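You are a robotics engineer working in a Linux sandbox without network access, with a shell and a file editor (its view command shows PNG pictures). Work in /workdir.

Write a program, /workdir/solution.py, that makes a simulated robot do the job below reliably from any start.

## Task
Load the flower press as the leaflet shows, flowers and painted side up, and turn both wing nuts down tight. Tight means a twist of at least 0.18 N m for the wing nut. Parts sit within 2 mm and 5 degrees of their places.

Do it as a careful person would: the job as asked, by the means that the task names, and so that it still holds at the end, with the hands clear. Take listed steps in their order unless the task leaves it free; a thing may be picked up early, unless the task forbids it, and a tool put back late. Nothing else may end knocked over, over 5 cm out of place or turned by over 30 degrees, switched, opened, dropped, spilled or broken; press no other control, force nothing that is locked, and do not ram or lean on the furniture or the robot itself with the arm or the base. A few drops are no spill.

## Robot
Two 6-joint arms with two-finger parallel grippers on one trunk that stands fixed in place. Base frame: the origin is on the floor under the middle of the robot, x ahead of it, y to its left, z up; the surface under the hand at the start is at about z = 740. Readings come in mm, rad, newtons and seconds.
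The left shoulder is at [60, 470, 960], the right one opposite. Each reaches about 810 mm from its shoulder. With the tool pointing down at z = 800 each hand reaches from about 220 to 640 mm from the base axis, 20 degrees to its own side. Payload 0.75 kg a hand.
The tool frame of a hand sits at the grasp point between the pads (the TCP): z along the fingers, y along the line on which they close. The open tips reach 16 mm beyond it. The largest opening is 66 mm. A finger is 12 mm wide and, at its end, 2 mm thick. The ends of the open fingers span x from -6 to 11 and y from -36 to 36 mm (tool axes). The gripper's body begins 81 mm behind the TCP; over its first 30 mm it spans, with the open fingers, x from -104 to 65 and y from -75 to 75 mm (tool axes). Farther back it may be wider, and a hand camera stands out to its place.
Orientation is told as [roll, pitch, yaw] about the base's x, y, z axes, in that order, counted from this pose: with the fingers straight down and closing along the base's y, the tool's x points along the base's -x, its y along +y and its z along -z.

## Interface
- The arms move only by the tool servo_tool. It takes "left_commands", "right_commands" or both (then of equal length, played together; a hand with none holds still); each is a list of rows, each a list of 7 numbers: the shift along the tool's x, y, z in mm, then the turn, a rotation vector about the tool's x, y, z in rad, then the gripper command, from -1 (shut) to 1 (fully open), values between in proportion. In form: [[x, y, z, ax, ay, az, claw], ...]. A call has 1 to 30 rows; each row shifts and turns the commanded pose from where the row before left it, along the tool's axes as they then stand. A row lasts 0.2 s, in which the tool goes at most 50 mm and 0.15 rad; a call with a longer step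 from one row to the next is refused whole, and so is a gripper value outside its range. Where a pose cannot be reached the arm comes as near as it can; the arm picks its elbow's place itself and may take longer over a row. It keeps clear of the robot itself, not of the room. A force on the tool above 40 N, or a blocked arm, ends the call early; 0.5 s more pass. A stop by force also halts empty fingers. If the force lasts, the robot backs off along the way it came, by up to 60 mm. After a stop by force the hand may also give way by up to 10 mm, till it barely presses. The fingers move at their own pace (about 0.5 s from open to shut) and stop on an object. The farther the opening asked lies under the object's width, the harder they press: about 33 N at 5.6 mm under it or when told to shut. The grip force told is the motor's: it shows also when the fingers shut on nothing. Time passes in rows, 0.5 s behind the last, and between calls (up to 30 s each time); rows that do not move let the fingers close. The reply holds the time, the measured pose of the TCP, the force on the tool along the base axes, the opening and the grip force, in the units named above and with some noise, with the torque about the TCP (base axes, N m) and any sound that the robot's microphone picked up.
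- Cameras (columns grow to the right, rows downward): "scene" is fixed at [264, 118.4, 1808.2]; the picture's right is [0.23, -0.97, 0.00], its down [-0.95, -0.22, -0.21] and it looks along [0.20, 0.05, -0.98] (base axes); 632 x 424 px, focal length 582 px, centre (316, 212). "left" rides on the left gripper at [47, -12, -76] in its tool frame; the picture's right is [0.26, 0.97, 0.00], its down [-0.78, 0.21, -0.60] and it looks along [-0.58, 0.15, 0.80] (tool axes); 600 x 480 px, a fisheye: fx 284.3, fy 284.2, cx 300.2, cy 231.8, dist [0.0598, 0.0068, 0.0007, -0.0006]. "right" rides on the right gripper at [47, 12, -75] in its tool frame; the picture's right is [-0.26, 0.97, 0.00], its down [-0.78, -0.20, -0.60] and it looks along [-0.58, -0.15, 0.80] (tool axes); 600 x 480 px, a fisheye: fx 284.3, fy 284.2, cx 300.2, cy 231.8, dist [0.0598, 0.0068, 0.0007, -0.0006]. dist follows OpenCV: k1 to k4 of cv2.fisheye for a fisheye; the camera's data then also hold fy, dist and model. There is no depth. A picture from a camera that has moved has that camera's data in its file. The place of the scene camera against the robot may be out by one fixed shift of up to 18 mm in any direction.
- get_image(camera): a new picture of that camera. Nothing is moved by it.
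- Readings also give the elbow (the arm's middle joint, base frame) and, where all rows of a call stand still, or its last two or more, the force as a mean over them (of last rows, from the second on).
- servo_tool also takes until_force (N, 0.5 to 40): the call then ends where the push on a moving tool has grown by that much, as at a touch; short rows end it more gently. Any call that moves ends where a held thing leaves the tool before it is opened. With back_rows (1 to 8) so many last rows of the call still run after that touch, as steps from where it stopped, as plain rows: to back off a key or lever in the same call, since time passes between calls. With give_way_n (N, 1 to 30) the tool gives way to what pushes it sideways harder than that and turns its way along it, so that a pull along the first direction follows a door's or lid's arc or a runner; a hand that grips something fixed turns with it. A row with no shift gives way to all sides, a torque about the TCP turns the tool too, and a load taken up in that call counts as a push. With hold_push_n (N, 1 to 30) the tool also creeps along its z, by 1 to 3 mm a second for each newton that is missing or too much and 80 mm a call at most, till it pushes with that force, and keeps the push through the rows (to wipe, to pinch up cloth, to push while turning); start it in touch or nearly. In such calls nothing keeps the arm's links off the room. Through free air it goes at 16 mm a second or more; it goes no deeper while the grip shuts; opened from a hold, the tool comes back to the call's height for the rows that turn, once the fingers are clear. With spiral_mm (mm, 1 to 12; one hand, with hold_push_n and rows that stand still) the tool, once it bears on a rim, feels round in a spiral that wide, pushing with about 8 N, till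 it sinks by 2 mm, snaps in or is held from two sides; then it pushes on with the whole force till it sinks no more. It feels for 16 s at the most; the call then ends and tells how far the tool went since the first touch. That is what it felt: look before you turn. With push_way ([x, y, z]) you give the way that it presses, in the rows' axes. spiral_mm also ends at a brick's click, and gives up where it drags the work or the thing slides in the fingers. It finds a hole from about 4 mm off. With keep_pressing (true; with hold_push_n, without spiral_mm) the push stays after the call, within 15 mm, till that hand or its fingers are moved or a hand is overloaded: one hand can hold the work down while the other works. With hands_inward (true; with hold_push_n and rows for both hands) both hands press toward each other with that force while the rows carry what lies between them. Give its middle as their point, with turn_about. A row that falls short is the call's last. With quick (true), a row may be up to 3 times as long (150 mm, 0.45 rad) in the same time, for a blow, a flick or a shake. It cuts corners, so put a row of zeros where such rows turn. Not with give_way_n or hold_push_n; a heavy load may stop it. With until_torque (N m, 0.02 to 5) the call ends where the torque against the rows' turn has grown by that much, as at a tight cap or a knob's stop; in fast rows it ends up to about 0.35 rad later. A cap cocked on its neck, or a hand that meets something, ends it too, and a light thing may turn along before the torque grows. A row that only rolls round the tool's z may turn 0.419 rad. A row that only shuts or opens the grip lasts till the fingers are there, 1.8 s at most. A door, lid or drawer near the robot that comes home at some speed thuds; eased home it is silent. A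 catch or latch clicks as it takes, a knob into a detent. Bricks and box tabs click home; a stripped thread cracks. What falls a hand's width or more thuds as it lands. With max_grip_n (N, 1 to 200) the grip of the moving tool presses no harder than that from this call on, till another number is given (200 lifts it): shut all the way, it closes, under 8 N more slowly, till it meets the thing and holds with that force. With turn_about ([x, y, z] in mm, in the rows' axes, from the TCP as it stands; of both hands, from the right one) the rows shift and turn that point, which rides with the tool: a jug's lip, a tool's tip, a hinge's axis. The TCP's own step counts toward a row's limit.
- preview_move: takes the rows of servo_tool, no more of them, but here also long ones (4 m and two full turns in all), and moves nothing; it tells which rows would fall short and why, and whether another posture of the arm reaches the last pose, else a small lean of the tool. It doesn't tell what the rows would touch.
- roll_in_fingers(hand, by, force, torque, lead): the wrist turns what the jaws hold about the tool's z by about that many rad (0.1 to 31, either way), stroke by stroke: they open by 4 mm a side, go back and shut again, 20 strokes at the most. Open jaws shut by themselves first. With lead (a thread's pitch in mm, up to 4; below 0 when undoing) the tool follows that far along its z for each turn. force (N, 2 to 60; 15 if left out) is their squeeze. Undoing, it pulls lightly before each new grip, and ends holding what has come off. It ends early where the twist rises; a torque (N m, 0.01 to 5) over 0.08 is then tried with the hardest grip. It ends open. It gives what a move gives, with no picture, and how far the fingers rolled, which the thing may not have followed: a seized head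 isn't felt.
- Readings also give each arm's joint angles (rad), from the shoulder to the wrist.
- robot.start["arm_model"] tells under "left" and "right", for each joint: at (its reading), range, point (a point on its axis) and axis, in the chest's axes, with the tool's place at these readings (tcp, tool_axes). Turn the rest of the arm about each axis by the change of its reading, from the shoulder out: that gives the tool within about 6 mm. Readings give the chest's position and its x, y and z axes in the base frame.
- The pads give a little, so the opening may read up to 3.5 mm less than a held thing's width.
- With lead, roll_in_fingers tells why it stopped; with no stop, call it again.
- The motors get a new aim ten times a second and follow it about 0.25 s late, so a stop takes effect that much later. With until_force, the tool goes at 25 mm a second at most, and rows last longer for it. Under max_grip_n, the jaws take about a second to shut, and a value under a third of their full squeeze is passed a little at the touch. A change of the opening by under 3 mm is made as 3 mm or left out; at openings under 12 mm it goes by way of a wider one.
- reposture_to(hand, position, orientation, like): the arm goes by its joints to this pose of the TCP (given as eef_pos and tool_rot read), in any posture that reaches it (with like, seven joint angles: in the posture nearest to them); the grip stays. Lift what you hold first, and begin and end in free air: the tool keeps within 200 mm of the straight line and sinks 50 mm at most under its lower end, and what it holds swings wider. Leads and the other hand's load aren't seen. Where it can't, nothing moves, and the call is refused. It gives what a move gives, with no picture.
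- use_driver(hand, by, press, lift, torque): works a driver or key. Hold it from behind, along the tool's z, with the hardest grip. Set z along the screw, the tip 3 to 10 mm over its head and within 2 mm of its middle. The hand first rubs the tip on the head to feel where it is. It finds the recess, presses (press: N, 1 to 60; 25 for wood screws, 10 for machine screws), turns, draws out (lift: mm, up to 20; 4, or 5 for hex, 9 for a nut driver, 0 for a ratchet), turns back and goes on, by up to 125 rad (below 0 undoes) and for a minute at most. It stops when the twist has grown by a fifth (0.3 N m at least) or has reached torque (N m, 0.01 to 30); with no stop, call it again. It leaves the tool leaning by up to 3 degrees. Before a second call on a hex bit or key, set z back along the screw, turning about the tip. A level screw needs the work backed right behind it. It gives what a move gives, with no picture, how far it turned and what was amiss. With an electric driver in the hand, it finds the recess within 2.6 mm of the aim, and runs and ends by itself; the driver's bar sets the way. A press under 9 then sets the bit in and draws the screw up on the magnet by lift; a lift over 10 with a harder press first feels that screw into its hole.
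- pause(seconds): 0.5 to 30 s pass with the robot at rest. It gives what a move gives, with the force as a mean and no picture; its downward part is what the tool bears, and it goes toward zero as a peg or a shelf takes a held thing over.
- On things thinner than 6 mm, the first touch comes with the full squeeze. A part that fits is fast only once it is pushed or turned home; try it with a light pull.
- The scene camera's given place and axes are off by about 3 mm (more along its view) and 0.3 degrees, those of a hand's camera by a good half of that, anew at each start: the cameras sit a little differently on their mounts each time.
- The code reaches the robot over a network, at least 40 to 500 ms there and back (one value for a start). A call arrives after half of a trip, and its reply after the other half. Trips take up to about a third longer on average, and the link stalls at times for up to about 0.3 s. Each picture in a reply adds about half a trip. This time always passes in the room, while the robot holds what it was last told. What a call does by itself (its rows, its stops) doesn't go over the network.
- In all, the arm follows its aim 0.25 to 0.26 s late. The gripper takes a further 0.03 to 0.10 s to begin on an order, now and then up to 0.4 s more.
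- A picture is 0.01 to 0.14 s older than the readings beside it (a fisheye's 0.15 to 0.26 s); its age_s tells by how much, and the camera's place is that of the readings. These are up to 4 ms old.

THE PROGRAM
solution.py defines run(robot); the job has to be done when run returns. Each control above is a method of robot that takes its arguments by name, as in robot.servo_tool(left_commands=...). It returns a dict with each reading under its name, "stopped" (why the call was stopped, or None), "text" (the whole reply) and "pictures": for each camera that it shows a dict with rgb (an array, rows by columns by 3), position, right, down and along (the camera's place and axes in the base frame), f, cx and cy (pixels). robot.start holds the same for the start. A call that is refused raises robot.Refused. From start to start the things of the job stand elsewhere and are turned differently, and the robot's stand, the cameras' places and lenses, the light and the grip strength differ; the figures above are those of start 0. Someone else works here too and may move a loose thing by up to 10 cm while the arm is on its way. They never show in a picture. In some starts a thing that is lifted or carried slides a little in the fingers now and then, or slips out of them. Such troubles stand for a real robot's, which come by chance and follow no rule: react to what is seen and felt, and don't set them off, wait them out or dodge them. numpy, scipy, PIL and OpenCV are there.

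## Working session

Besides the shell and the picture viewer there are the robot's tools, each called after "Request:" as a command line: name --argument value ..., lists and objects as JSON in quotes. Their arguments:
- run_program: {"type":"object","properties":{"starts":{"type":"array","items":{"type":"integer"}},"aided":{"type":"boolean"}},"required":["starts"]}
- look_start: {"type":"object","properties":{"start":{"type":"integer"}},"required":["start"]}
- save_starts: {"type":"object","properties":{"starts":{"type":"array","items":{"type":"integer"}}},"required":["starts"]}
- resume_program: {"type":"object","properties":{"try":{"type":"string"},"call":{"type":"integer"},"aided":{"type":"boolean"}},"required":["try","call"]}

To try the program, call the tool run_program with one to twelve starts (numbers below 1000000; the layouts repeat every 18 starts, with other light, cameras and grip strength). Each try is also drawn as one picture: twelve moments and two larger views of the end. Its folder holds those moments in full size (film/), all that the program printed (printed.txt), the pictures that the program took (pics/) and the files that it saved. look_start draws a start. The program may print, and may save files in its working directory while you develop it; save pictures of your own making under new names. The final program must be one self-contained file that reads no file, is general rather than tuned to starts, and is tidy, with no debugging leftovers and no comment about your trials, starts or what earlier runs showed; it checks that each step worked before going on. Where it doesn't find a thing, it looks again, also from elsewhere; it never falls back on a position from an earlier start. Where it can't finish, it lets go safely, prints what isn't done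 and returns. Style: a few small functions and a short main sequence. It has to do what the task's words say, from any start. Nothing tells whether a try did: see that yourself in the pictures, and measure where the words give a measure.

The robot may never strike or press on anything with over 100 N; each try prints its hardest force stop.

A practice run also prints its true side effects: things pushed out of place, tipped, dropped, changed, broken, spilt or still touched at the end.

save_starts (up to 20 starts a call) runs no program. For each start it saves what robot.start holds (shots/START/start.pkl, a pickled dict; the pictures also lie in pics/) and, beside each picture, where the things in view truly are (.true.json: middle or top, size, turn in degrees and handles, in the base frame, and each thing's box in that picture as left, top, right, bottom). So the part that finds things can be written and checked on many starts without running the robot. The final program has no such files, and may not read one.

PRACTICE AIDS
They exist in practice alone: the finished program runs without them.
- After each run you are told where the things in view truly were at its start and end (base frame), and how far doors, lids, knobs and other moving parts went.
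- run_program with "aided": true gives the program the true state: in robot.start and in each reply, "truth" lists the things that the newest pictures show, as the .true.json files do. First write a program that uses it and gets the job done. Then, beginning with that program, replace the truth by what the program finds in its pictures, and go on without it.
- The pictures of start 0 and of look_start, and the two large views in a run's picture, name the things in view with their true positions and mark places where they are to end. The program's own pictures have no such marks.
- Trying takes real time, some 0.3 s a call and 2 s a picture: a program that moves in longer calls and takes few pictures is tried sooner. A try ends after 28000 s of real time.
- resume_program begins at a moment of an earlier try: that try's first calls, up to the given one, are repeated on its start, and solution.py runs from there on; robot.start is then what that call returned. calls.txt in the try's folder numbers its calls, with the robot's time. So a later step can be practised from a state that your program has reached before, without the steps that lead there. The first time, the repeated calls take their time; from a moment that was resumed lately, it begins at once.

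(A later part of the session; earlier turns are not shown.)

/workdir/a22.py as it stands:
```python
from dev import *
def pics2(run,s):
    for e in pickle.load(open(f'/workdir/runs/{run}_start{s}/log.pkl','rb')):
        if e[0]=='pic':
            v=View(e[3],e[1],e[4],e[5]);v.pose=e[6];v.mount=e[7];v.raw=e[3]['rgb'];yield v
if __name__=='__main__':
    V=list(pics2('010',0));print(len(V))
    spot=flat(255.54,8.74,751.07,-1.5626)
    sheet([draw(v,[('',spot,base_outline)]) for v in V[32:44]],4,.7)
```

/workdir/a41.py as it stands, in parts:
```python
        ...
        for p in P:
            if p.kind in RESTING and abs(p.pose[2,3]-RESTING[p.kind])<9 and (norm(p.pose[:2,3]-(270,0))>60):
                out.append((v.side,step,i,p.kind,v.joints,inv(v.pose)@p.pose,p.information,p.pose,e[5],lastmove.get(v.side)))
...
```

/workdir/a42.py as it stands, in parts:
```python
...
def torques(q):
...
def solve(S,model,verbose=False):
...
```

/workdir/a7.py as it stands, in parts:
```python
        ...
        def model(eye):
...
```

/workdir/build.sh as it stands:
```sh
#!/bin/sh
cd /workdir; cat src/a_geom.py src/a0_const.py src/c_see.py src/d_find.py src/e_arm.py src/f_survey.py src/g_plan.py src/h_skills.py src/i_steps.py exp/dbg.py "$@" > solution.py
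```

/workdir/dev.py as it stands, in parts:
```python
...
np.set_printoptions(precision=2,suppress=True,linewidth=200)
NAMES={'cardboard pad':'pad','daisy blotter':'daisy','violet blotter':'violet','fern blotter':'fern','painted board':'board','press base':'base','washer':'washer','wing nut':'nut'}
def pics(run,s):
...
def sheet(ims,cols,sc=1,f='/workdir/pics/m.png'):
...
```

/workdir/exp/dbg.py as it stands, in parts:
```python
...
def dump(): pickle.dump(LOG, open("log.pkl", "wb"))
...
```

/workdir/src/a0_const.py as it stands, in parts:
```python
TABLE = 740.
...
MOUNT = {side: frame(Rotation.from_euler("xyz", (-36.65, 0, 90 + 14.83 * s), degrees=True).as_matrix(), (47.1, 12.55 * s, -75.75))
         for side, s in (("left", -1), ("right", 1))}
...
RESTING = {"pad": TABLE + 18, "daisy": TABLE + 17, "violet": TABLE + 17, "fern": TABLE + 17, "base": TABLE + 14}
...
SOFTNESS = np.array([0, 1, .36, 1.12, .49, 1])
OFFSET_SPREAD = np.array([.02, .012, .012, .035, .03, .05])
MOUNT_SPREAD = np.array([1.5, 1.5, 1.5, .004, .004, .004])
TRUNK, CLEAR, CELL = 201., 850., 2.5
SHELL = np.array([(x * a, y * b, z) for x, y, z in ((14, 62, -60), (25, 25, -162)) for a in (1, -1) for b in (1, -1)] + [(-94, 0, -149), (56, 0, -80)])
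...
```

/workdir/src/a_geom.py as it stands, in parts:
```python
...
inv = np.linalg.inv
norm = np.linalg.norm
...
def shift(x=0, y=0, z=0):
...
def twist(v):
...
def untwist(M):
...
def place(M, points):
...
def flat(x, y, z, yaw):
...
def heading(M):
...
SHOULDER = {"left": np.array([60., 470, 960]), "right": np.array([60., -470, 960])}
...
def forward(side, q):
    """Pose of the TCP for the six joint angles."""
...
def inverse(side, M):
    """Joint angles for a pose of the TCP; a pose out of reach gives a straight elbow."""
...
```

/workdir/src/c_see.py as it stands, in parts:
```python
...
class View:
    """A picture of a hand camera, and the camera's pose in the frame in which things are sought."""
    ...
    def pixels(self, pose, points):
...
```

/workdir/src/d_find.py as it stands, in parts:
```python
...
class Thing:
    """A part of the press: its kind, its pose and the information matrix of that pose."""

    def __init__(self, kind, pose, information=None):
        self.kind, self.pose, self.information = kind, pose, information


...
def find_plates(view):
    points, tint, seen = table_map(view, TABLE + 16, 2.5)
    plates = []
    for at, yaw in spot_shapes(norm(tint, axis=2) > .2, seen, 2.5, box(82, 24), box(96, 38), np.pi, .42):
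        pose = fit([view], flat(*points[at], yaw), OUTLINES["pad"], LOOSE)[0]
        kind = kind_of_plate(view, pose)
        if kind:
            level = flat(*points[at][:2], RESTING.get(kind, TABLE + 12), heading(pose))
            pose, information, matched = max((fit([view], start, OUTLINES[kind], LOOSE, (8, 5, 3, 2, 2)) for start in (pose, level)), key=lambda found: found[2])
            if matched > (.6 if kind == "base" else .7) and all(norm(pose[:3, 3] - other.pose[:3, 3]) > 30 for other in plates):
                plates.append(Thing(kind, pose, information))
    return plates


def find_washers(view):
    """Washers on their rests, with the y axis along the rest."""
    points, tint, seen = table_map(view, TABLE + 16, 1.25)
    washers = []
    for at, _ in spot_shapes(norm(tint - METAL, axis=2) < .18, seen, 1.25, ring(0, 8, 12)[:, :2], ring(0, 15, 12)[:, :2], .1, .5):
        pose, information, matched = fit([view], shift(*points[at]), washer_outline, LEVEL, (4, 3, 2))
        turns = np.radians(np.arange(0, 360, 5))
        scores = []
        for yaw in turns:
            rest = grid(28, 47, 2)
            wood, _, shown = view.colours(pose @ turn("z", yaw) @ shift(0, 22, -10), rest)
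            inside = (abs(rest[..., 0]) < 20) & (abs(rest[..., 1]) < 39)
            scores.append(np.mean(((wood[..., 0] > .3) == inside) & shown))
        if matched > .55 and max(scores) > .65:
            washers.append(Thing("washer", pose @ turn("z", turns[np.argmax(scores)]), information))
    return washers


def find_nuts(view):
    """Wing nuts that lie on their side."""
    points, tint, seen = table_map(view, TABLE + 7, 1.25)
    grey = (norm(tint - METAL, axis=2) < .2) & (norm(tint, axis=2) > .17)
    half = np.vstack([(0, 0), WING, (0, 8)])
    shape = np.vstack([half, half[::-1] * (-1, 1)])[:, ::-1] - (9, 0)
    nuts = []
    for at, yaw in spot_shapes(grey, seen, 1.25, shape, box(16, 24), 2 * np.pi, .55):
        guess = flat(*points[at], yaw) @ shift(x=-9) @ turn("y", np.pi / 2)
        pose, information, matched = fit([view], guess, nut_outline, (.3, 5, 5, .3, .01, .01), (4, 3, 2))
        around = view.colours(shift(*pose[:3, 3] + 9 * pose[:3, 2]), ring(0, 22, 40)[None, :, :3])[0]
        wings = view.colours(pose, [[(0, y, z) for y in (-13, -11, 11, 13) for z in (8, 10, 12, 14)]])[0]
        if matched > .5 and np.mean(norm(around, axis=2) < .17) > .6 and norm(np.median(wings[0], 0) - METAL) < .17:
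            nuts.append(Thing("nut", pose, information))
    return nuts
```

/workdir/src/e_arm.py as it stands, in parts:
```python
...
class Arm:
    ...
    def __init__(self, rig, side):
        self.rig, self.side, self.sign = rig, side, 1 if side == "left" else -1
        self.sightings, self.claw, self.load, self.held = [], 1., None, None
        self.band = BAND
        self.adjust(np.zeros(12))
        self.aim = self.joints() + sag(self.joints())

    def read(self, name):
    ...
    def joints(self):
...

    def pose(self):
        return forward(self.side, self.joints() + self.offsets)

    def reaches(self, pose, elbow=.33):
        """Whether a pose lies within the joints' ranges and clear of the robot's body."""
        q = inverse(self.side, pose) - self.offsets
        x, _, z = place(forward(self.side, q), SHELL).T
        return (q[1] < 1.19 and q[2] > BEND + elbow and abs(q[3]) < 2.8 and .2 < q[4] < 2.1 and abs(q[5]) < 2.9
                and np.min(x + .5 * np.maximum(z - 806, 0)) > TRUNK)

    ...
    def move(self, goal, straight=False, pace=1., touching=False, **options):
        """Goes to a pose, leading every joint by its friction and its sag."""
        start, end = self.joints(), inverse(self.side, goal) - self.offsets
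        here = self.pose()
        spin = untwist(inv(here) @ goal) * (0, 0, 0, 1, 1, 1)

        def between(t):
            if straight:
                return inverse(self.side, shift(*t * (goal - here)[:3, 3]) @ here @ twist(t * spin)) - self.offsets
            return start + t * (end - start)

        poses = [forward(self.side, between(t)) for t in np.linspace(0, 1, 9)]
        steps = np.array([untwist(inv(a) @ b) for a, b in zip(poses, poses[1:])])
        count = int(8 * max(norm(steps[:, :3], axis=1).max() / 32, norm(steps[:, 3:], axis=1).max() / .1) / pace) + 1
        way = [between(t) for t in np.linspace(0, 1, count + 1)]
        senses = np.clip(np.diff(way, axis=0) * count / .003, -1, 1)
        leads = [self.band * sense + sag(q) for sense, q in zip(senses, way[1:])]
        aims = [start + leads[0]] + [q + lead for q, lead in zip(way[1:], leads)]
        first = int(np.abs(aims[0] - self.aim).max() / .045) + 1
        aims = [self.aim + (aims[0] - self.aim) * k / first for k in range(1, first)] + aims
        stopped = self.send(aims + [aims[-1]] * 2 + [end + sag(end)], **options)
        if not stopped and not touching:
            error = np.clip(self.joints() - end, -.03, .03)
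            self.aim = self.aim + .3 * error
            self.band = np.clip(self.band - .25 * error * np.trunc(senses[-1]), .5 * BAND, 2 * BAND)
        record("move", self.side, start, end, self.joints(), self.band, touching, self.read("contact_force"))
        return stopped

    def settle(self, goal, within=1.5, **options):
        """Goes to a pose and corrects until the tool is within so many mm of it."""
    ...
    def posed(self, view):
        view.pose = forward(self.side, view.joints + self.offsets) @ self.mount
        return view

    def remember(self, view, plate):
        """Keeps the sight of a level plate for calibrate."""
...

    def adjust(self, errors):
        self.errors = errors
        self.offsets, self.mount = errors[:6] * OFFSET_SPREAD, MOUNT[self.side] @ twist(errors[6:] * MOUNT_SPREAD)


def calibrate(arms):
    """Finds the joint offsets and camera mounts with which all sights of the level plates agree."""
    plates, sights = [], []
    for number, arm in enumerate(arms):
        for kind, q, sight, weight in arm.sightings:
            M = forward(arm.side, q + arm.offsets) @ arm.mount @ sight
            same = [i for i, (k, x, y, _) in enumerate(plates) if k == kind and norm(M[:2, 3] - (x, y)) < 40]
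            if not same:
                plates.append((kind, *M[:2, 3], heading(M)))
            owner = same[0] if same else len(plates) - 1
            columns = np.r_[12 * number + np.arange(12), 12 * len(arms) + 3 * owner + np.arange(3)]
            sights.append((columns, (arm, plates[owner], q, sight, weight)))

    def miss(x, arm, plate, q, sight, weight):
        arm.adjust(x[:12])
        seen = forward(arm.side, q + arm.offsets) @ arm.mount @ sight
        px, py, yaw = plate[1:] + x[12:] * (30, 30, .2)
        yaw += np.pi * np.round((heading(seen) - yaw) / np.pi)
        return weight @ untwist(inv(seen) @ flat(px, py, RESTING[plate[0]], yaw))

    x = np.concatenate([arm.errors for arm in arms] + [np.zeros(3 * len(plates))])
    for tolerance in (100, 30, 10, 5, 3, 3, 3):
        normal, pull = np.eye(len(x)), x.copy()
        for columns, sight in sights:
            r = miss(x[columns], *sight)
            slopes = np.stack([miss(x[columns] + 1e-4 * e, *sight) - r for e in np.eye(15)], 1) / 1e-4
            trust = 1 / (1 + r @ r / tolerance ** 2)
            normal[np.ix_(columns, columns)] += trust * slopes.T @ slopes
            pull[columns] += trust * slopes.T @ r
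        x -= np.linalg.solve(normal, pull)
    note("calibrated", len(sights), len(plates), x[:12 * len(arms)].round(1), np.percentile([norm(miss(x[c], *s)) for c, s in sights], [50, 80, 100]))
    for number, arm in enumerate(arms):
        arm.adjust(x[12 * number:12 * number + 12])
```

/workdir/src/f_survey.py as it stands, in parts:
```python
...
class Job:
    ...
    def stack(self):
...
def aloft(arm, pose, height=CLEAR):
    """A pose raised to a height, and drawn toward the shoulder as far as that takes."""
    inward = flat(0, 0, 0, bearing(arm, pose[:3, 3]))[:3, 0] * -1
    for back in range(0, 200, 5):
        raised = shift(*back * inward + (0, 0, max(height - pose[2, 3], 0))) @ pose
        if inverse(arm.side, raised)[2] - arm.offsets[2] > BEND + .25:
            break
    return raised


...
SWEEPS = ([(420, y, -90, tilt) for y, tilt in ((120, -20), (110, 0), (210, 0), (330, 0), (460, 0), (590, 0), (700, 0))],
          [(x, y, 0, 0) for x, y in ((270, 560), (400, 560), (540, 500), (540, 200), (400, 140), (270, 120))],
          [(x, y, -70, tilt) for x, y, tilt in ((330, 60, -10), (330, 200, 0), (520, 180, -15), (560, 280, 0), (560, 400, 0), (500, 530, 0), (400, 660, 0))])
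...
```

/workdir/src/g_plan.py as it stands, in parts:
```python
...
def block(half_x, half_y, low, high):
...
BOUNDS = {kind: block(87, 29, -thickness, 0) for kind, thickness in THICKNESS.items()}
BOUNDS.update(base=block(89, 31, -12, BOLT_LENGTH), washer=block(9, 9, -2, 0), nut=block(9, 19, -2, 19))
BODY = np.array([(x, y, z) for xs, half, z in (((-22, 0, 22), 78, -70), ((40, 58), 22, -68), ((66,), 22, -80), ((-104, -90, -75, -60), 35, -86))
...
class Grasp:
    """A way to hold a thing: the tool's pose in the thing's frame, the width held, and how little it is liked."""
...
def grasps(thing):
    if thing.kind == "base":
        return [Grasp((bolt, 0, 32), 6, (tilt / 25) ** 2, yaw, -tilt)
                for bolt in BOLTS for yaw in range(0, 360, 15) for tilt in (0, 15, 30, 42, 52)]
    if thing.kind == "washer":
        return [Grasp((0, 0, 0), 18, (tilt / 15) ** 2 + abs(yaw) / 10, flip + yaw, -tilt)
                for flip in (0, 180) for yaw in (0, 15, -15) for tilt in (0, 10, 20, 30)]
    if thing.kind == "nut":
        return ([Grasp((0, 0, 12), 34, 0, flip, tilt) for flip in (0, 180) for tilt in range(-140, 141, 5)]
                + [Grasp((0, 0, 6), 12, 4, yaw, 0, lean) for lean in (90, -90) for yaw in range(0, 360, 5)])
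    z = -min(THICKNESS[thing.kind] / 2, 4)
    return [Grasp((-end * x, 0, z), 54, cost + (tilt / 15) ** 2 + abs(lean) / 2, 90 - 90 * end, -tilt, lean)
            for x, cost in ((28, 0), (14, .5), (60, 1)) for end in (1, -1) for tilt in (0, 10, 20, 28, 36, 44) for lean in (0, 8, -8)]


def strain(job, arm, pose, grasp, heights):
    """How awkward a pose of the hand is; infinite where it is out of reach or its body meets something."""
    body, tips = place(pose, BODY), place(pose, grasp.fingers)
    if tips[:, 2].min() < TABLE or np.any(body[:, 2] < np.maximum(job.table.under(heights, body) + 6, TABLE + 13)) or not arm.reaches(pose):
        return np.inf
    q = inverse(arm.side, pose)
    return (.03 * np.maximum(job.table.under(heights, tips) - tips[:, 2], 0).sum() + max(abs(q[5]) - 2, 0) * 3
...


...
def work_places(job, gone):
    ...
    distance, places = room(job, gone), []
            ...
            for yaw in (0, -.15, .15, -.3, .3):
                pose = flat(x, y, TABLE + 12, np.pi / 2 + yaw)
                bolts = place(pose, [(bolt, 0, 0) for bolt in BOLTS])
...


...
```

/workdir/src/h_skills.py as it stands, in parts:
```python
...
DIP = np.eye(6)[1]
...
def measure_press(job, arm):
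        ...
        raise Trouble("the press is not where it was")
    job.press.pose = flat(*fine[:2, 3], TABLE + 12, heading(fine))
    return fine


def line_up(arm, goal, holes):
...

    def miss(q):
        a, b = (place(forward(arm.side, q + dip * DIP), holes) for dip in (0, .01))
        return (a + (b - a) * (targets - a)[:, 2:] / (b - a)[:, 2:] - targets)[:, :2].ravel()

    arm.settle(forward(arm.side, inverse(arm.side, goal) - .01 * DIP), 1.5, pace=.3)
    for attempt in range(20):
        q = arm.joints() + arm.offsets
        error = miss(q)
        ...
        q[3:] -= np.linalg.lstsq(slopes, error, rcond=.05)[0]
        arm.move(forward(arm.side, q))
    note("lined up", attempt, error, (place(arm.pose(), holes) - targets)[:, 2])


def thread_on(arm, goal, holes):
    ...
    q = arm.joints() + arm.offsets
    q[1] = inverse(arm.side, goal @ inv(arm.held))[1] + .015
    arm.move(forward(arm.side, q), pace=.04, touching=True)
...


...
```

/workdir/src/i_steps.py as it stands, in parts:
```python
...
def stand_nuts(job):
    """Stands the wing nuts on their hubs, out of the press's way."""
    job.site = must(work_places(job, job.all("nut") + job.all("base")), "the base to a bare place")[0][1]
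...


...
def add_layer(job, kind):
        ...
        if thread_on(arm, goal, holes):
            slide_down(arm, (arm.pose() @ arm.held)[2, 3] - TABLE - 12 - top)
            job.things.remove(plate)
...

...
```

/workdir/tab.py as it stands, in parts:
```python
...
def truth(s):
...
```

```bash
cd /workdir && cat > a43.py <<'E'
from a42 import *
def mk(name,stand=0,flex=0,lash=0,length=0,wob=0):
    n=3*stand+4*flex+6*lash+3*length+12*wob
    def f(s,o,y,t):
        y=list(y);B=np.eye(4);q=s[4]+o
        if stand: B=shift(*SHOULDER[s[0]])@twist((0,0,y[0]*3,y[1]*.01,y[2]*.01,0))@shift(*-SHOULDER[s[0]]);y=y[3:]
        if flex: q=q-np.r_[0,y[:4],0]*.03*t;y=y[4:]
        if lash:
            m=s[9];q=q+np.array(y[:6])*.005*(np.clip((m[3]-m[2])/.01,-1,1) if m else 0);y=y[6:]
        if wob: q=q+.01*(np.array(y[:6])*np.sin(s[4])+np.array(y[6:12])*np.cos(s[4]));y=y[12:]
        return B@forward(s[0],q)
    return dict(name=name,n=n,f=f)
if __name__=='__main__':
    S=pickle.load(open(f'sight_015_13.pkl','rb'))
    side=sys.argv[1]
    T=[s for s in S if s[0]==side and abs(s[7][2,2])>.999];print(side,len(T))
    for m in (mk('c'),mk('stand',1),mk('stand+flex',1,1),mk('stand+lash',1,0,1),mk('wob',wob=1)): solve(T,m,m['name']=='stand+flex' and side=='left')
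E
(python a43.py left > o1 & python a43.py right > o2; wait; cat o1 o2)
```

```text
left 24
c cost 402.1 rms [ 0.74  0.58  3.19 17.31  8.37  8.38] x [-0.7 -0.8 -0.1  2.   0.8 -0.3  1.1 -3.2  2.3  4.9 -0.7 -0.7]
stand cost 128.6 rms [ 0.66  0.67  2.18 10.76  8.39  6.28] x [-0.4  2.2 -0.8  1.3  0.8 -0.2 -0.5  0.6  0.6  1.3  1.3  1.   0.7  0.1 -1.7]
stand+flex cost 127.5 rms [ 0.64  0.7   2.22 10.85  8.43  6.44] x [-0.4  2.1 -0.3  1.4  0.9 -0.2 -0.6  0.4  0.1  1.1  1.2  0.9  0.6  0.1 -1.7  0.  -0.5  0.3 -0.1]
base 127 [-0.68 -0.38  0.5   1.42 -6.17  4.07] [-0.42  0.92  0.85 -0.06  1.02  0.05] [ 0.   -0.82 -0.41 -0.01 -0.08  0.  ]
base 131 [ -0.51  -1.94  -2.79 -12.68  33.25 -27.82] [-0.41  1.15  0.5  -0.08  1.2   0.05] [ 0.   -0.85 -0.4  -0.02 -0.07  0.  ]
base 142 [  1.29   1.78   2.23  19.84 -18.71  13.05] [-0.35  0.76  1.18 -0.32  0.67  0.52] [ 0.   -0.81 -0.43 -0.04 -0.11  0.  ]
press 180 [-0.01  0.06  0.75  6.21  0.08  0.01] [-1.11  0.65  1.42 -0.05  1.04  0.48] [ 0.   -0.64 -0.3  -0.01 -0.01  0.  ]
pad 184 [-0.17  0.23 -0.05  5.25 -1.98  0.12] [-0.15  0.71  1.3  -0.05  1.1  -0.02] [ 0.   -0.67 -0.31 -0.01 -0.01  0.  ]
pad 188 [ 0.1  -0.24 -0.34  6.49 -1.68  0.17] [-0.15  0.77  1.31 -0.05  1.03 -0.03] [ 0.   -0.67 -0.3  -0.01 -0.01  0.  ]
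press 232 [  0.03  -0.12   0.11 -13.41   0.3    0.18] [-1.11  0.64  1.43 -0.05  1.04  0.49] [ 0.   -0.64 -0.3  -0.01 -0.01  0.  ]
press 351 [ -0.08  -0.18  -0.87 -10.85   8.09   0.22] [-1.12  0.63  1.46 -0.05  1.02  0.47] [ 0.   -0.63 -0.3  -0.01 -0.01  0.  ]
violet 355 [-0.16  0.21 -0.21  4.6   1.4  -0.14] [ 0.17  0.78  1.16 -0.05  1.15  0.28] [ 0.   -0.7  -0.32 -0.01 -0.01  0.  ]
violet 359 [ 0.13 -0.21  0.39  4.75 -1.18  0.19] [ 0.16  0.85  1.17 -0.05  1.09  0.27] [ 0.   -0.7  -0.31 -0.01 -0.01  0.  ]
press 413 [ -0.03  -0.15  -0.24 -11.29   4.15  -0.03] [-1.11  0.63  1.4  -0.06  1.07  0.49] [ 0.   -0.64 -0.31 -0.01 -0.01  0.  ]
press 425 [  0.    -0.25  -0.17 -18.06   2.15   0.36] [-1.12  0.65  1.41 -0.05  1.04  0.47] [ 0.   -0.64 -0.3  -0.01 -0.01  0.  ]
pad 429 [-1.44  0.19  0.15  4.17 -2.2  -0.84] [ 0.02  0.72  1.27 -0.05  1.11  0.18] [ 0.   -0.68 -0.31 -0.01 -0.01  0.  ]
pad 433 [-1.58 -0.25  0.17  7.3  -1.62 -0.44] [ 0.01  0.79  1.28 -0.05  1.04  0.18] [ 0.   -0.68 -0.3  -0.01 -0.01  0.  ]
press 494 [ 0.03 -0.09 -0.19 -7.06 -0.62  0.37] [-1.12  0.65  1.42 -0.04  1.04  0.48] [ 0.   -0.64 -0.3  -0.01 -0.01  0.  ]
pad 498 [ 0.24  0.18 -0.18  2.66 -0.56 -1.49] [ 0.01  0.72  1.27 -0.05  1.12  0.17] [ 0.   -0.67 -0.31 -0.01 -0.01  0.  ]
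pad 502 [ 0.15  0.17  0.16  4.49 -1.75 -1.07] [ 0.01  0.8   1.27 -0.05  1.05  0.17] [ 0.   -0.68 -0.3  -0.01 -0.01  0.  ]
press 622 [ -0.02  -0.34  -0.3  -19.81   4.93   0.45] [-1.12  0.64  1.44 -0.05  1.03  0.46] [ 0.   -0.64 -0.3  -0.01 -0.01  0.  ]
pad 626 [ 0.36 -0.17  0.12  3.02 -3.46  2.73] [ 0.02  0.73  1.26 -0.05  1.12  0.18] [ 0.   -0.68 -0.31 -0.01 -0.01  0.  ]
pad 630 [ 0.32 -0.2   0.32  3.91 -2.02  4.46] [ 0.01  0.79  1.28 -0.05  1.04  0.18] [ 0.   -0.68 -0.3  -0.01 -0.01  0.  ]
press 672 [-0.24 -0.11 -1.13 -2.35  6.84 -0.47] [-1.12  0.61  1.41 -0.05  1.09  0.48] [ 0.   -0.64 -0.31 -0.01 -0.01  0.  ]
press 931 [ 1.31 -1.83  9.54 17.09  2.85  0.28] [-1.05  0.52  1.57 -0.1   1.02  1.68] [ 0.   -0.59 -0.3  -0.02 -0.01  0.  ]
press 969 [ 0.53 -0.49  1.78 17.26  2.2   0.03] [-0.99  0.53  1.56 -0.25  1.05  1.8 ] [ 0.   -0.59 -0.29 -0.04  0.    0.  ]
press 1001 [ 0.72 -0.48  2.81 14.38  2.03 -1.08] [-1.03  0.53  1.59 -0.22  1.02  1.7 ] [ 0.   -0.59 -0.29 -0.04  0.    0.  ]
stand+lash cost 127.1 rms [ 0.66  0.67  2.19 10.47  8.25  6.31] x [-0.4  2.1 -0.8  1.3  0.9 -0.2 -0.4  0.5  0.8  1.2  1.4  1.   0.6  0.1 -1.8 -0.1  0.1 -0.1  0.1 -0.2  0.1]
wob cost 280.0 rms [ 0.83  1.04  3.86 15.48  9.37  7.21] x [-0.4  3.2  6.6  1.7  0.2 -0.2 -0.2  0.2  0.9  4.9  0.1  0.1  0.8 -5.6 -9.2  0.5  0.3 -0.8  0.3  1.1 -3.1  0.5  2.6  0.5]
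right 12
c cost 79.0 rms [0.12 0.21 0.84 9.46 3.51 0.32] x [-0.5  1.2 -1.7  2.4  0.6 -1.7  0.2  2.  -0.5 -0.3 -1.2 -1. ]
stand cost 58.1 rms [ 0.11  0.16  0.4  11.32  4.1   0.5 ] x [-0.2 -0.1  0.1  1.9  0.5 -0.3 -0.   0.  -0.1  0.1  0.  -0.   0.1  0.6  0.7]
stand+flex cost 58.0 rms [ 0.11  0.16  0.42 11.09  4.17  0.52] x [-0.2 -0.1  0.   1.9  0.5 -0.3 -0.   0.  -0.1  0.1  0.  -0.   0.2  0.6  0.6  0.1  0.1  0.   0. ]
stand+lash cost 84.8 rms [ 0.24  0.2   0.44 12.4   7.12  0.64] x [-0.1 -0.   0.   1.5  0.3 -0.1 -0.   0.  -0.1  0.   0.   0.   0.1  0.6  0.7  0.1  0.1 -0.1 -0.  -0.1 -0. ]
wob cost 68.0 rms [0.11 0.17 0.77 9.71 3.31 0.3 ] x [-0.4 -0.8 -0.7  2.1  0.2 -1.6  0.   0.4 -0.1  0.2 -0.5 -0.6 -0.2  0.9  1.6 -0.1  0.3  0.4 -0.  -0.1  0.6  0.5 -0.2 -0.3]
```

```bash
cd /workdir && sed -i 's/abs(p.pose\[2,3\]-RESTING\[p.kind\])<9/(step==0 or abs(p.pose[2,3]-RESTING[p.kind])<9)/' a41.py && (python a41.py 015 13 & python a41.py 015 1; wait) && cat > a44.py <<'E'
from a43 import *
import a42
def solve2(S,model,T):
    import io,contextlib
    keep={}
    old=a42.least_squares
    def ls(*a,**k): keep['s']=old(*a,**k);return keep['s']
    a42.least_squares=ls;solve(S,model);a42.least_squares=old
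    x=keep['s'].x;n=12+model['n']
    for s in T:
        M=model['f'](s,x[:6]*OFFSET_SPREAD,x[12:n],torques(s[4]))@MOUNT[s[0]]@twist(x[6:12]*MOUNT_SPREAD)@s[5]
        print('   ',s[3],M[:3,3],M[2,:2]*1e3)
if __name__=='__main__':
    S=pickle.load(open(f'sight_015_13.pkl','rb'))
    side=sys.argv[1]
    A=[s for s in S if s[0]==side and s[1]==0];T=[s for s in S if s[0]==side and s[3]=='press'][:2]+[s for s in S if s[0]==side and s[3]=='pad' and s[1]][:1]
    print(side,len(A))
    for m in (mk('c'),mk('stand',1),mk('flex',0,1),mk('stand+flex',1,1)): solve2(A,m,T)
    for m in (mk('c'),mk('stand',1),mk('flex',0,1),mk('stand+flex',1,1)): solve2(A+T,m,T)
E
(python a44.py left > o1 & python a44.py right > o2; wait; cat o1 o2)
```

```text
37
74
left 19
c cost 57.5 rms [ 1.28  1.44  2.88 18.04 14.6   8.4 ] x [-1.   0.7 -0.9  1.4  1.2 -0.4  0.6 -0.5 -1.3  0.4  0.3  0.1]
    press [267.81  -3.57 758.5 ] [-12.73  10.49]
    press [266.44  -1.35 759.13] [-12.5   30.09]
    pad [592.07 377.41 757.88] [2.33 2.19]
stand cost 47.1 rms [ 1.23  1.45  2.83 18.12 14.04  7.63] x [-1.1  1.2 -0.9  1.4  1.2 -0.4  0.7 -0.4 -1.3  0.6  0.  -0.1 -0.2  0.5 -0.7]
    press [268.3   -2.15 754.51] [-4.13  7.3 ]
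    press [266.93   0.05 755.15] [-3.9  26.91]
    pad [592.61 377.84 757.85] [ 0.36 -1.71]
flex cost 56.3 rms [ 1.25  1.45  2.85 17.97 14.68  8.44] x [-1.   0.4 -0.4  1.4  1.2 -0.4  0.7 -0.6 -1.4  0.2  0.1 -0.1  0.1 -0.3  0.  -0.7]
    press [267.57  -2.86 758.56] [-13.09  10.97]
    press [266.2   -0.64 759.19] [-12.86  30.57]
    pad [591.38 377.6  757.91] [1.8  2.48]
stand+flex cost 45.0 rms [ 1.23  1.46  2.82 18.14 13.89  7.55] x [-1.1  1.2 -0.2  1.4  1.1 -0.4  0.8 -0.5 -1.6  0.3 -0.1 -0.2 -0.1  0.5 -0.8  0.  -0.7 -0.1 -0.8]
    press [268.13  -1.3  754.05] [-3.45  6.94]
    press [266.75   0.92 754.69] [-3.19 26.57]
    pad [592.01 377.99 757.79] [-0.43 -2.31]
c cost 149.3 rms [ 1.22  1.37  3.02 18.3  14.06  7.42] x [-0.9  0.9 -1.1  1.4  1.3 -0.4  0.2 -0.3 -1.1  0.8  0.8  0.5]
    press [268.63  -3.38 757.9 ] [-8.81  8.55]
    press [267.26  -1.17 758.53] [-8.59 28.16]
    pad [592.5  378.33 757.27] [ 6.2 -0.5]
stand cost 65.3 rms [ 1.16  1.38  2.62 18.05 13.28  6.92] x [-1.   1.5 -0.9  1.3  1.2 -0.4  0.7 -0.3 -1.5  0.6  0.1 -0.1 -0.4  0.3 -1.2]
    press [269.69  -1.36 753.54] [-1.48  3.93]
    press [268.31   0.85 754.18] [-1.24 23.55]
    pad [592.93 378.46 757.83] [-0.36 -0.97]
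flex cost 144.2 rms [ 1.28  1.35  3.08 18.6  13.86  7.41] x [-0.9  1.8 -0.4  1.4  1.3 -0.4 -0.2 -0.2 -1.6  0.3  1.2  0.8 -0.4 -1.3  0.   0.4]
    press [268.41  -3.6  757.36] [-8.27  6.51]
    press [267.04  -1.37 757.97] [-7.99 26.16]
    pad [592.82 378.01 756.94] [ 6.1  -3.58]
stand+flex cost 62.6 rms [ 1.17  1.37  2.64 18.05 12.9   6.81] x [-1.   2.  -0.6  1.4  1.1 -0.4  0.6 -0.5 -1.5  0.3  0.1 -0.   0.   0.3 -1.2 -0.1 -0.3  0.2 -1. ]
    press [269.54  -1.12 753.5 ] [-1.53  3.12]
    press [268.16   1.1  754.14] [-1.26 22.76]
    pad [592.72 378.38 757.84] [-0.79 -2.14]
right 19
c cost 45.6 rms [ 0.78  1.22  1.71 13.05  8.3   3.96] x [-1.  -0.1 -0.4  2.1  0.7 -0.8 -1.3 -0.8  0.9 -0.6 -0.   0.1]
    press [274.54   4.35 752.16] [-5.2  16.79]
    press [275.09   2.58 751.85] [ -1.54 -11.08]
    pad [ 585.63 -226.48  758.99] [ 0.82 -8.07]
stand cost 40.0 rms [0.82 1.1  1.58 9.68 7.47 3.9 ] x [-1.1 -0.4 -0.5  2.1  0.8 -0.8 -1.2 -0.8  1.  -0.6 -0.1  0.  -0.3  0.5  0.7]
    press [274.06   6.14 754.61] [ 2.5  20.85]
    press [274.62   4.35 754.29] [ 6.16 -7.08]
    pad [ 585.47 -225.64  758.45] [-1.57 -2.23]
flex cost 41.5 rms [ 0.79  1.14  1.73 12.92  8.56  3.95] x [-1.   0.1 -0.7  2.1  0.7 -0.8 -1.3 -0.4  0.7 -0.2 -0.1  0.  -0.   0.4 -0.9 -0.2]
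    press [274.85   4.84 752.17] [-5.68 16.17]
    press [275.41   3.08 751.86] [ -2.02 -11.71]
    pad [ 586.15 -226.37  758.87] [ 0.34 -7.98]
stand+flex cost 35.5 rms [0.78 1.   1.57 9.65 7.81 3.84] x [-1.1 -0.9 -1.   2.1  0.8 -0.8 -1.1 -0.3  0.6 -0.2 -0.4 -0.2 -0.7  0.2  1.1  0.   0.6 -1.  -0.5]
    press [273.8    6.74 755.01] [ 3.58 21.55]
    press [274.36   4.96 754.7 ] [ 7.24 -6.38]
    pad [ 585.74 -225.73  758.49] [-2.5  -3.97]
c cost 86.1 rms [ 0.75  1.08  1.61 12.51  7.83  3.68] x [-0.8 -0.1 -0.4  2.1  0.7 -0.8 -1.4 -0.8  0.8 -0.7  0.   0.1]
    press [272.87   5.35 752.33] [-4.29 17.2 ]
    press [273.43   3.59 752.03] [ -0.64 -10.68]
    pad [ 584.81 -224.4   759.12] [ 1.4  -7.39]
stand cost 59.2 rms [ 0.8   1.04  1.51 10.17  7.01  3.57] x [-0.9 -0.1 -0.5  2.1  0.8 -0.8 -1.2 -0.6  1.  -0.3 -0.1  0.  -0.2  0.6  0.4]
    press [272.93   6.78 754.02] [ 0.04 19.54]
    press [273.49   5.   753.7 ] [ 3.7  -8.38]
    pad [ 584.95 -223.86  758.33] [-2.1  -2.05]
flex cost 77.6 rms [ 0.74  1.04  1.53 12.42  7.44  3.52] x [-0.8 -0.6 -0.8  2.1  0.7 -0.8 -1.6 -0.4  0.6 -0.4  0.2  0.3  0.3  0.7 -0.8 -1.2]
    press [273.16   5.34 752.92] [-3.41 17.3 ]
    press [273.72   3.59 752.63] [  0.13 -10.54]
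    pad [ 584.73 -224.78  759.16] [ 0.69 -6.58]
stand+flex cost 55.1 rms [ 0.75  0.96  1.53 10.35  7.49  3.55] x [-0.9 -0.4 -0.9  2.1  0.8 -0.8 -1.1 -0.1  0.6  0.  -0.3 -0.1 -0.7  0.3  0.6 -0.   0.4 -1.  -0.2]
    press [272.8    7.12 754.02] [ 0.07 19.58]
    press [273.37   5.35 753.71] [ 3.75 -8.34]
    pad [ 585.32 -223.99  758.34] [-2.5  -3.87]
```

```bash
cd /workdir
python - <<'E'
import re
def sub(f,a,b,n=1):
    s=open(f).read(); assert a in s,(f,a); open(f,'w').write(s.replace(a,b) if n==0 else s.replace(a,b,n))
c='src/a0_const.py'
sub(c,'''OFFSET_SPREAD = np.array([.02, .012, .012, .035, .03, .05])
MOUNT_SPREAD = np.array([1.5, 1.5, 1.5, .004, .004, .004])
''','''ERRORS = np.array([.02, .015, .015, .04, .03, .05] + [1.5] * 3 + [.004] * 3 + [2.5] * 3 + [.012] * 2)
''')
e='src/e_arm.py'
sub(e,'self.adjust(np.zeros(12))','self.adjust(0 * ERRORS)')
sub(e,'''    def pose(self):
        return forward(self.side, self.joints() + self.offsets)
''','''    def adjust(self, errors):
        """Sets the errors of the joints' zeros, of the camera's mount and of the arm's own mount."""
        self.errors = errors
        self.offsets, camera, stand = np.split(errors * ERRORS, [6, 12])
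        self.mount = MOUNT[self.side] @ twist(camera)
        self.stand = shift(*SHOULDER[self.side]) @ twist([*stand, 0]) @ shift(*-SHOULDER[self.side])

    def tool(self, joints):
        return self.stand @ forward(self.side, joints + self.offsets)

    def solve(self, pose):
        return inverse(self.side, inv(self.stand) @ pose) - self.offsets

    def pose(self):
        return self.tool(self.joints())
''')
sub(e,'q = inverse(self.side, pose) - self.offsets\n        x','q = self.solve(pose)\n        x')
sub(e,'self.joints(), inverse(self.side, goal) - self.offsets','self.joints(), self.solve(goal)')
sub(e,'return inverse(self.side, shift(*t * (goal - here)[:3, 3]) @ here @ twist(t * spin)) - self.offsets','return self.solve(shift(*t * (goal - here)[:3, 3]) @ here @ twist(t * spin))')
sub(e,'view.pose = forward(self.side, view.joints + self.offsets) @ self.mount','view.pose = self.tool(view.joints) @ self.mount')
sub(e,'''
    def adjust(self, errors):
        self.errors = errors
        self.offsets, self.mount = errors[:6] * OFFSET_SPREAD, MOUNT[self.side] @ twist(errors[6:] * MOUNT_SPREAD)
''','')
s=open(e).read();i=s.index('def calibrate')
s=s[:i]+'''def calibrate(arms):
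    """Finds the arms' errors with which all sights of the level plates agree."""
    plates, sights, n = [], [], len(ERRORS)
    for number, arm in enumerate(arms):
        for kind, q, sight, weight in arm.sightings:
            M = arm.tool(q) @ arm.mount @ sight
            same = [i for i, (k, x, y, _) in enumerate(plates) if k == kind and norm(M[:2, 3] - (x, y)) < 40]
            if not same:
                plates.append((kind, *M[:2, 3], heading(M)))
            owner = same[0] if same else len(plates) - 1
            columns = np.r_[n * number + np.arange(n), n * len(arms) + 3 * owner + np.arange(3)]
            sights.append((columns, (arm, plates[owner], q, sight, weight)))

    def miss(x, arm, plate, q, sight, weight):
        arm.adjust(x[:n])
        seen = arm.tool(q) @ arm.mount @ sight
        px, py, yaw = plate[1:] + x[n:] * (30, 30, .2)
        yaw += np.pi * np.round((heading(seen) - yaw) / np.pi)
        return weight @ untwist(inv(seen) @ flat(px, py, RESTING[plate[0]], yaw))

    x = np.concatenate([arm.errors for arm in arms] + [np.zeros(3 * len(plates))])
    for tolerance in (100, 30, 10, 5, 3, 3, 3):
        normal, pull = np.eye(len(x)), x.copy()
        for columns, sight in sights:
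            r = miss(x[columns], *sight)
            slopes = np.stack([miss(x[columns] + 1e-4 * e, *sight) - r for e in np.eye(n + 3)], 1) / 1e-4
            trust = 1 / (1 + r @ r / tolerance ** 2)
            normal[np.ix_(columns, columns)] += trust * slopes.T @ slopes
            pull[columns] += trust * slopes.T @ r
        x -= np.linalg.solve(normal, pull)
    note("calibrated", len(sights), len(plates), x[:n * len(arms)].round(1), np.percentile([norm(miss(x[c], *s)) for c, s in sights], [50, 80, 100]))
    for number, arm in enumerate(arms):
        arm.adjust(x[n * number:n * number + n])
'''
open(e,'w').write(s)
sub('src/f_survey.py','inverse(arm.side, raised)[2] - arm.offsets[2] >','arm.solve(raised)[2] >')
sub('src/f_survey.py','(540, 500), (540, 200), (400, 140)','(540, 500), (520, 260), (400, 140)')
sub('src/g_plan.py','q = inverse(arm.side, pose)','q = arm.solve(pose)')
sub('src/g_plan.py','flat(x, y, TABLE + 12, np.pi / 2 + yaw)','flat(x, y, RESTING["base"], np.pi / 2 + yaw)')
sub('src/g_plan.py','base=block(89, 31, -12,','base=block(89, 31, -14,')
sub('src/g_plan.py','Grasp((bolt, 0, 32)','Grasp((bolt, 0, 30)')
h='src/h_skills.py'
sub(h,'place(forward(arm.side, q + dip * DIP), holes)','place(arm.tool(q + dip * DIP), holes)')
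sub(h,'arm.settle(forward(arm.side, inverse(arm.side, goal) - .01 * DIP)','arm.settle(arm.tool(arm.solve(goal) - .01 * DIP)')
sub(h,'q = arm.joints() + arm.offsets','q = arm.joints()',0)
sub(h,'arm.move(forward(arm.side, q)','arm.move(arm.tool(q)',0)
sub(h,'q[1] = inverse(arm.side, goal @ inv(arm.held))[1]','q[1] = arm.solve(goal @ inv(arm.held))[1]')
sub(h,'flat(*fine[:2, 3], TABLE + 12, heading(fine))','flat(*fine[:2, 3], RESTING["base"], heading(fine))')
sub('src/i_steps.py','- TABLE - 12 - top','- RESTING["base"] - top',0)
E
cat > dev2.py <<'E'
from a22 import *
for f in('e_arm','f_survey','g_plan','h_skills','i_steps'): exec(open(f'/workdir/src/{f}.py').read())
def note(*a): print(*a)
def record(*a): pass
class FakeArm(Arm):
    def __init__(self,side):
        self.side,self.sign,self.sightings=side,1 if side=='left' else -1,[];self.adjust(0*ERRORS)
def calibrated(V):
    arms={s:FakeArm(s) for s in('left','right')}
    for v in V:
        a=arms[v.side];a.posed(v)
        for p in find_plates(v): a.remember(v,p)
    for a in arms.values(): calibrate([a])
    calibrate(list(arms.values()))
    return arms
def survey_views(run,s):
    V=[]
    for e in pickle.load(open(f'/workdir/runs/{run}_start{s}/log.pkl','rb')):
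        if e[0]=='note' and e[1].startswith('groups'): break
        if e[0]=='pic':
            v=View(e[3],e[1],e[4],e[5]);v.raw=e[3]['rgb'];V.append(v)
    return V
E
cat > a45.py <<'E'
from dev2 import *
ims=[]
for s in (13,1):
    V=survey_views('015',s);arms=calibrated(V);T=truth(s)
    print([(t['name'],t['centre'][:2]) for t in T if t['name'] in('wing nut','washer','press base','painted board')] if isinstance(T,list) else T.keys())
    for v in V:
        arms[v.side].posed(v)
        if v.pose[2,3]<1050: continue
        for t in find_nuts(v)+find_washers(v)+[p for p in find_plates(v) if p.kind in('base','board')]:
            c=t.pose[:3,3]+(9*t.pose[:3,2] if t.kind=='nut' else 0)
            print(v.side[0],t.kind,c.round(1),end='; ')
            if t.kind in('nut','washer'):
                u=v.pixels(np.eye(4),c).astype(int);ims.append(cv2.resize(cv2.getRectSubPix(v.raw,(50,50),tuple(map(float,u))),(120,120),interpolation=cv2.INTER_CUBIC))
                cv2.putText(ims[-1],f'{t.kind[0]}{c[0]:.0f},{c[1]:.0f}',(0,12),0,.45,(255,255,0),1)
    print()
sheet(ims,10)
E
python a45.py
```

```text
calibrated 19 5 [-1.1  0.8 -0.4  1.2  1.1 -0.4  0.7 -1.  -1.1  0.3  0.1 -0.1  0.1 -0.3  0.1  0.4 -0.6] [1.53 2.41 6.18]
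calibrated 19 3 [-1.  -0.3 -0.4  1.8  0.8 -0.8 -1.2 -0.7  0.9 -0.6 -0.1  0.   0.1 -0.2 -0.3  0.4  0.6] [1.95 2.29 3.28]
calibrated 38 8 [-0.5  0.8 -0.4  1.2  1.1 -0.4  0.7 -1.  -1.1  0.3  0.1 -0.1 -0.  -0.1  0.1  0.4 -0.6 -0.4 -0.3 -0.4  1.8  0.8 -0.8 -1.2 -0.7  0.9 -0.6 -0.1  0.   0.  -0.1 -0.4  0.4  0.6] [1.75 2.33 6.19]
[('press base', [646.0, 124.0]), ('painted board', [624.0, -435.0]), ('washer', [534.0, 101.0]), ('washer', [395.0, 105.0]), ('wing nut', [414.0, 279.0]), ('wing nut', [312.0, 94.0])]
l nut [307.1  95.9 747. ]; l washer [390.3 106.9 756. ]; l washer [528.8 104.7 756. ]; l washer [528.8 104.7 756. ]; l base [640.7 128.6 752.3]; l nut [308.2  95.6 747. ]; l nut [308.2  95.6 747. ]; l washer [391.6 106.4 756. ]; l washer [530.2 103.9 756. ]; l washer [530.2 103.9 756. ]; l washer [530.2 103.9 756. ]; l base [641.3 127.6 753. ]; l nut [408.8 281.5 747. ]; l nut [308.8  94.9 747. ]; l nut [409.  281.2 747. ]; l nut [742.  651.3 747. ]; l nut [742.1 653.9 747. ]; l nut [742.1 656.1 747. ]; r nut [301.7 101.1 747. ]; r washer [384.3 112.  756. ]; r board [ 622.7 -424.   749.4]; r board [ 620.4 -423.9  752.7]; 
calibrated 18 5 [-0.7 -0.4  0.   1.3  0.8  0.3  0.9  0.4  1.3  0.1 -0.3 -0.3  0.  -0.2  0.2  0.1  0.6] [1.   1.3  8.56]
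calibrated 15 3 [-0.3 -0.  -0.6  0.4  0.8 -1.  -0.6  0.2 -0.7 -0.  -0.2 -0.1  0.  -0.   0.1  0.3  0.6] [1.18 1.46 2.71]
calibrated 33 8 [-0.3 -0.4  0.   1.3  0.8  0.3  0.9  0.4  1.3  0.1 -0.3 -0.3 -0.  -0.1  0.2  0.1  0.6 -0.1 -0.  -0.6  0.4  0.8 -1.  -0.6  0.2 -0.7 -0.  -0.2 -0.1  0.  -0.   0.1  0.3  0.6] [1.06 1.39 8.55]
[('press base', [523.0, 31.0]), ('painted board', [513.0, -486.0]), ('washer', [390.0, 104.0]), ('washer', [387.0, 9.0]), ('wing nut', [293.0, 60.0]), ('wing nut', [343.0, -92.0])]
l nut [291.6  65.5 747. ]; l nut [342.2 -86.5 747. ]; l washer [385.9  15.8 756. ]; l base [522.2  39.2 752. ]; l nut [291.7  65.  747. ]; l washer [389.  110.1 756. ]; l washer [389.  110.1 756. ]; l washer [793.1 132.5 756. ]; l washer [792.5 121.7 756. ]; l washer [859.2 184.2 756. ]; l nut [692.7 606.1 747. ]; l nut [692.  610.4 747. ]; r nut [287.1  63.8 747. ]; r nut [337.7 -89.1 747. ]; r washer [381.6  12.6 756. ]; r nut [337.6 -89.3 747. ]; r nut [337.6 -89.3 747. ]; r nut [337.9 -89.3 747. ]; r board [ 509.2 -482.8  759.6]; 
```

View /workdir/pics/m.png

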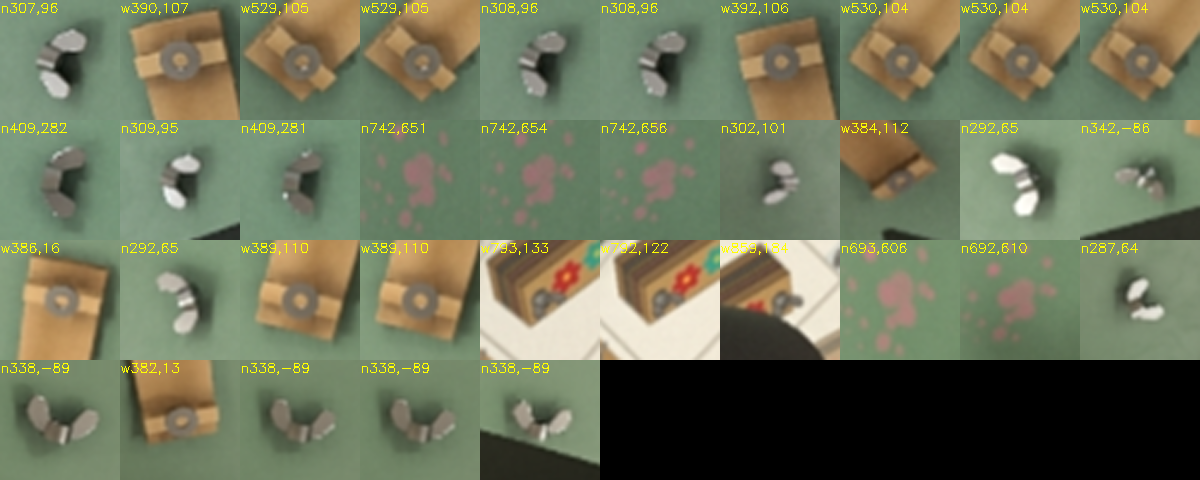

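```bash
cd /workdir && python - <<'E'
from tab import truth
import numpy as np
for s in range(18):
    T=truth(s)
    print(s,' '.join(f"{t['name'][:1] if t['name']!='wing nut' else 'N'}({t['centre'][0]:.0f},{t['centre'][1]:.0f})" for t in T if t['name'] in('wing nut','washer','press base')), 'board',[t['centre'][:2] for t in T if t['name']=='painted board'], sorted({t['name'] for t in T}-{'wing nut','washer','press base','painted board','cardboard pad','daisy blotter','violet blotter','fern blotter','washer rest','drying rest'}))
E
```

```text
0 p(584,164) w(438,198) w(343,98) N(428,77) N(306,-7) board [[408.0, -216.0]] []
1 p(523,31) w(390,104) w(387,9) N(293,60) N(343,-92) board [[513.0, -486.0]] []
2 p(603,96) w(498,137) w(377,124) N(514,12) N(266,186) board [[436.0, -380.0]] []
3 p(552,28) w(340,-30) w(400,-24) N(393,263) N(321,210) board [[603.0, -342.0]] []
4 p(606,59) w(376,61) w(482,45) N(474,103) N(361,196) board [[504.0, -487.0]] []
5 p(493,27) w(371,49) w(389,-65) N(294,264) N(537,-99) board [[426.0, -465.0]] []
6 p(615,98) w(481,147) w(457,49) N(408,95) N(386,4) board [[530.0, -357.0]] []
7 p(364,105) w(586,172) w(465,165) N(640,124) N(325,-41) board [[639.0, -344.0]] []
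8 p(551,-50) w(370,47) w(396,-44) N(352,212) N(299,102) board [[557.0, -536.0]] []
9 p(466,6) w(349,40) w(361,-30) N(587,-53) N(390,131) board [[356.0, -419.0]] []
10 p(537,130) w(357,167) w(445,139) N(257,28) N(255,225) board [[443.0, -323.0]] []
11 p(329,298) w(422,236) w(416,89) N(405,-62) N(559,54) board [[434.0, -308.0]] []
12 p(620,113) w(392,67) w(484,97) N(360,-21) N(419,293) board [[723.0, -349.0]] []
13 p(646,124) w(534,101) w(395,105) N(414,279) N(312,94) board [[624.0, -435.0]] []
14 p(546,192) w(463,251) w(453,149) N(647,128) N(684,246) board [[590.0, -321.0]] []
15 p(524,101) w(339,146) w(398,80) N(329,367) N(412,189) board [[314.0, -111.0]] []
16 p(555,1) w(361,84) w(418,-34) N(334,-80) N(276,-79) board [[432.0, -418.0]] []
17 p(528,77) w(399,80) w(450,24) N(617,120) N(323,-15) board [[677.0, -396.0]] []
```

```bash
cd /workdir && python - <<'E'
def sub(f,a,b,n=1):
    s=open(f).read(); assert a in s,(f,a); open(f,'w').write(s.replace(a,b) if n==0 else s.replace(a,b,n))
d='src/d_find.py'
sub(d,'''its kind, its pose and the information matrix of that pose."""

    def __init__(self, kind, pose, information=None):
        self.kind, self.pose, self.information = kind, pose, information''','''its kind, its pose, the information matrix of that pose and how well its outline matched."""

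    def __init__(self, kind, pose, information=None, matched=0):
        self.kind, self.pose, self.information, self.matched = kind, pose, information, matched''')
sub(d,'Thing(kind, pose, information))','Thing(kind, pose, information, matched))')
sub(d,'turns[np.argmax(scores)]), information))','turns[np.argmax(scores)]), information, matched))')
sub(d,'Thing("nut", pose, information))','Thing("nut", pose, information, matched))')
E
cat > a46.py <<'E'
from dev2 import *
import dev2,os
def note(*a): pass
dev2.note=note
out={}
for run,s in [('009',int(x)) for x in sys.argv[2:] if x.isdigit()]+[('015',int(x[1:])) for x in sys.argv[2:] if x[0]=='n']:
    if run=='009':
        V=list(pics(run,s))
    else: V=survey_views(run,s)
    arms=calibrated(V)
    for v in V: arms[v.side].posed(v)
    out[run,s]=V
pickle.dump(out,open(sys.argv[1],'wb'))
E
ls runs | tr '\n' ' '; (python a46.py /tmp/v1.pkl 0 3 5 6 n1 & python a46.py /tmp/v2.pkl 9 12 13 15 n13; wait); ls -la /tmp/v?.pkl
```

```text
002_start16 003_start7 004_start7 005_start7 006_start0 006_start7 007_start1 007_start2 007_start3 007_start4 008_start7 009_start0 009_start12 009_start13 009_start15 009_start3 009_start5 009_start6 009_start9 010_start0 010_start10 011_start1 012_start1 013_start1 013_start13 014_start13 015_start1 015_start13 -rw-r--r-- 1 agent agent 946435930 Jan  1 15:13 /tmp/v1.pkl
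-rw-r--r-- 1 agent agent 946435930 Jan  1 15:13 /tmp/v2.pkl
```

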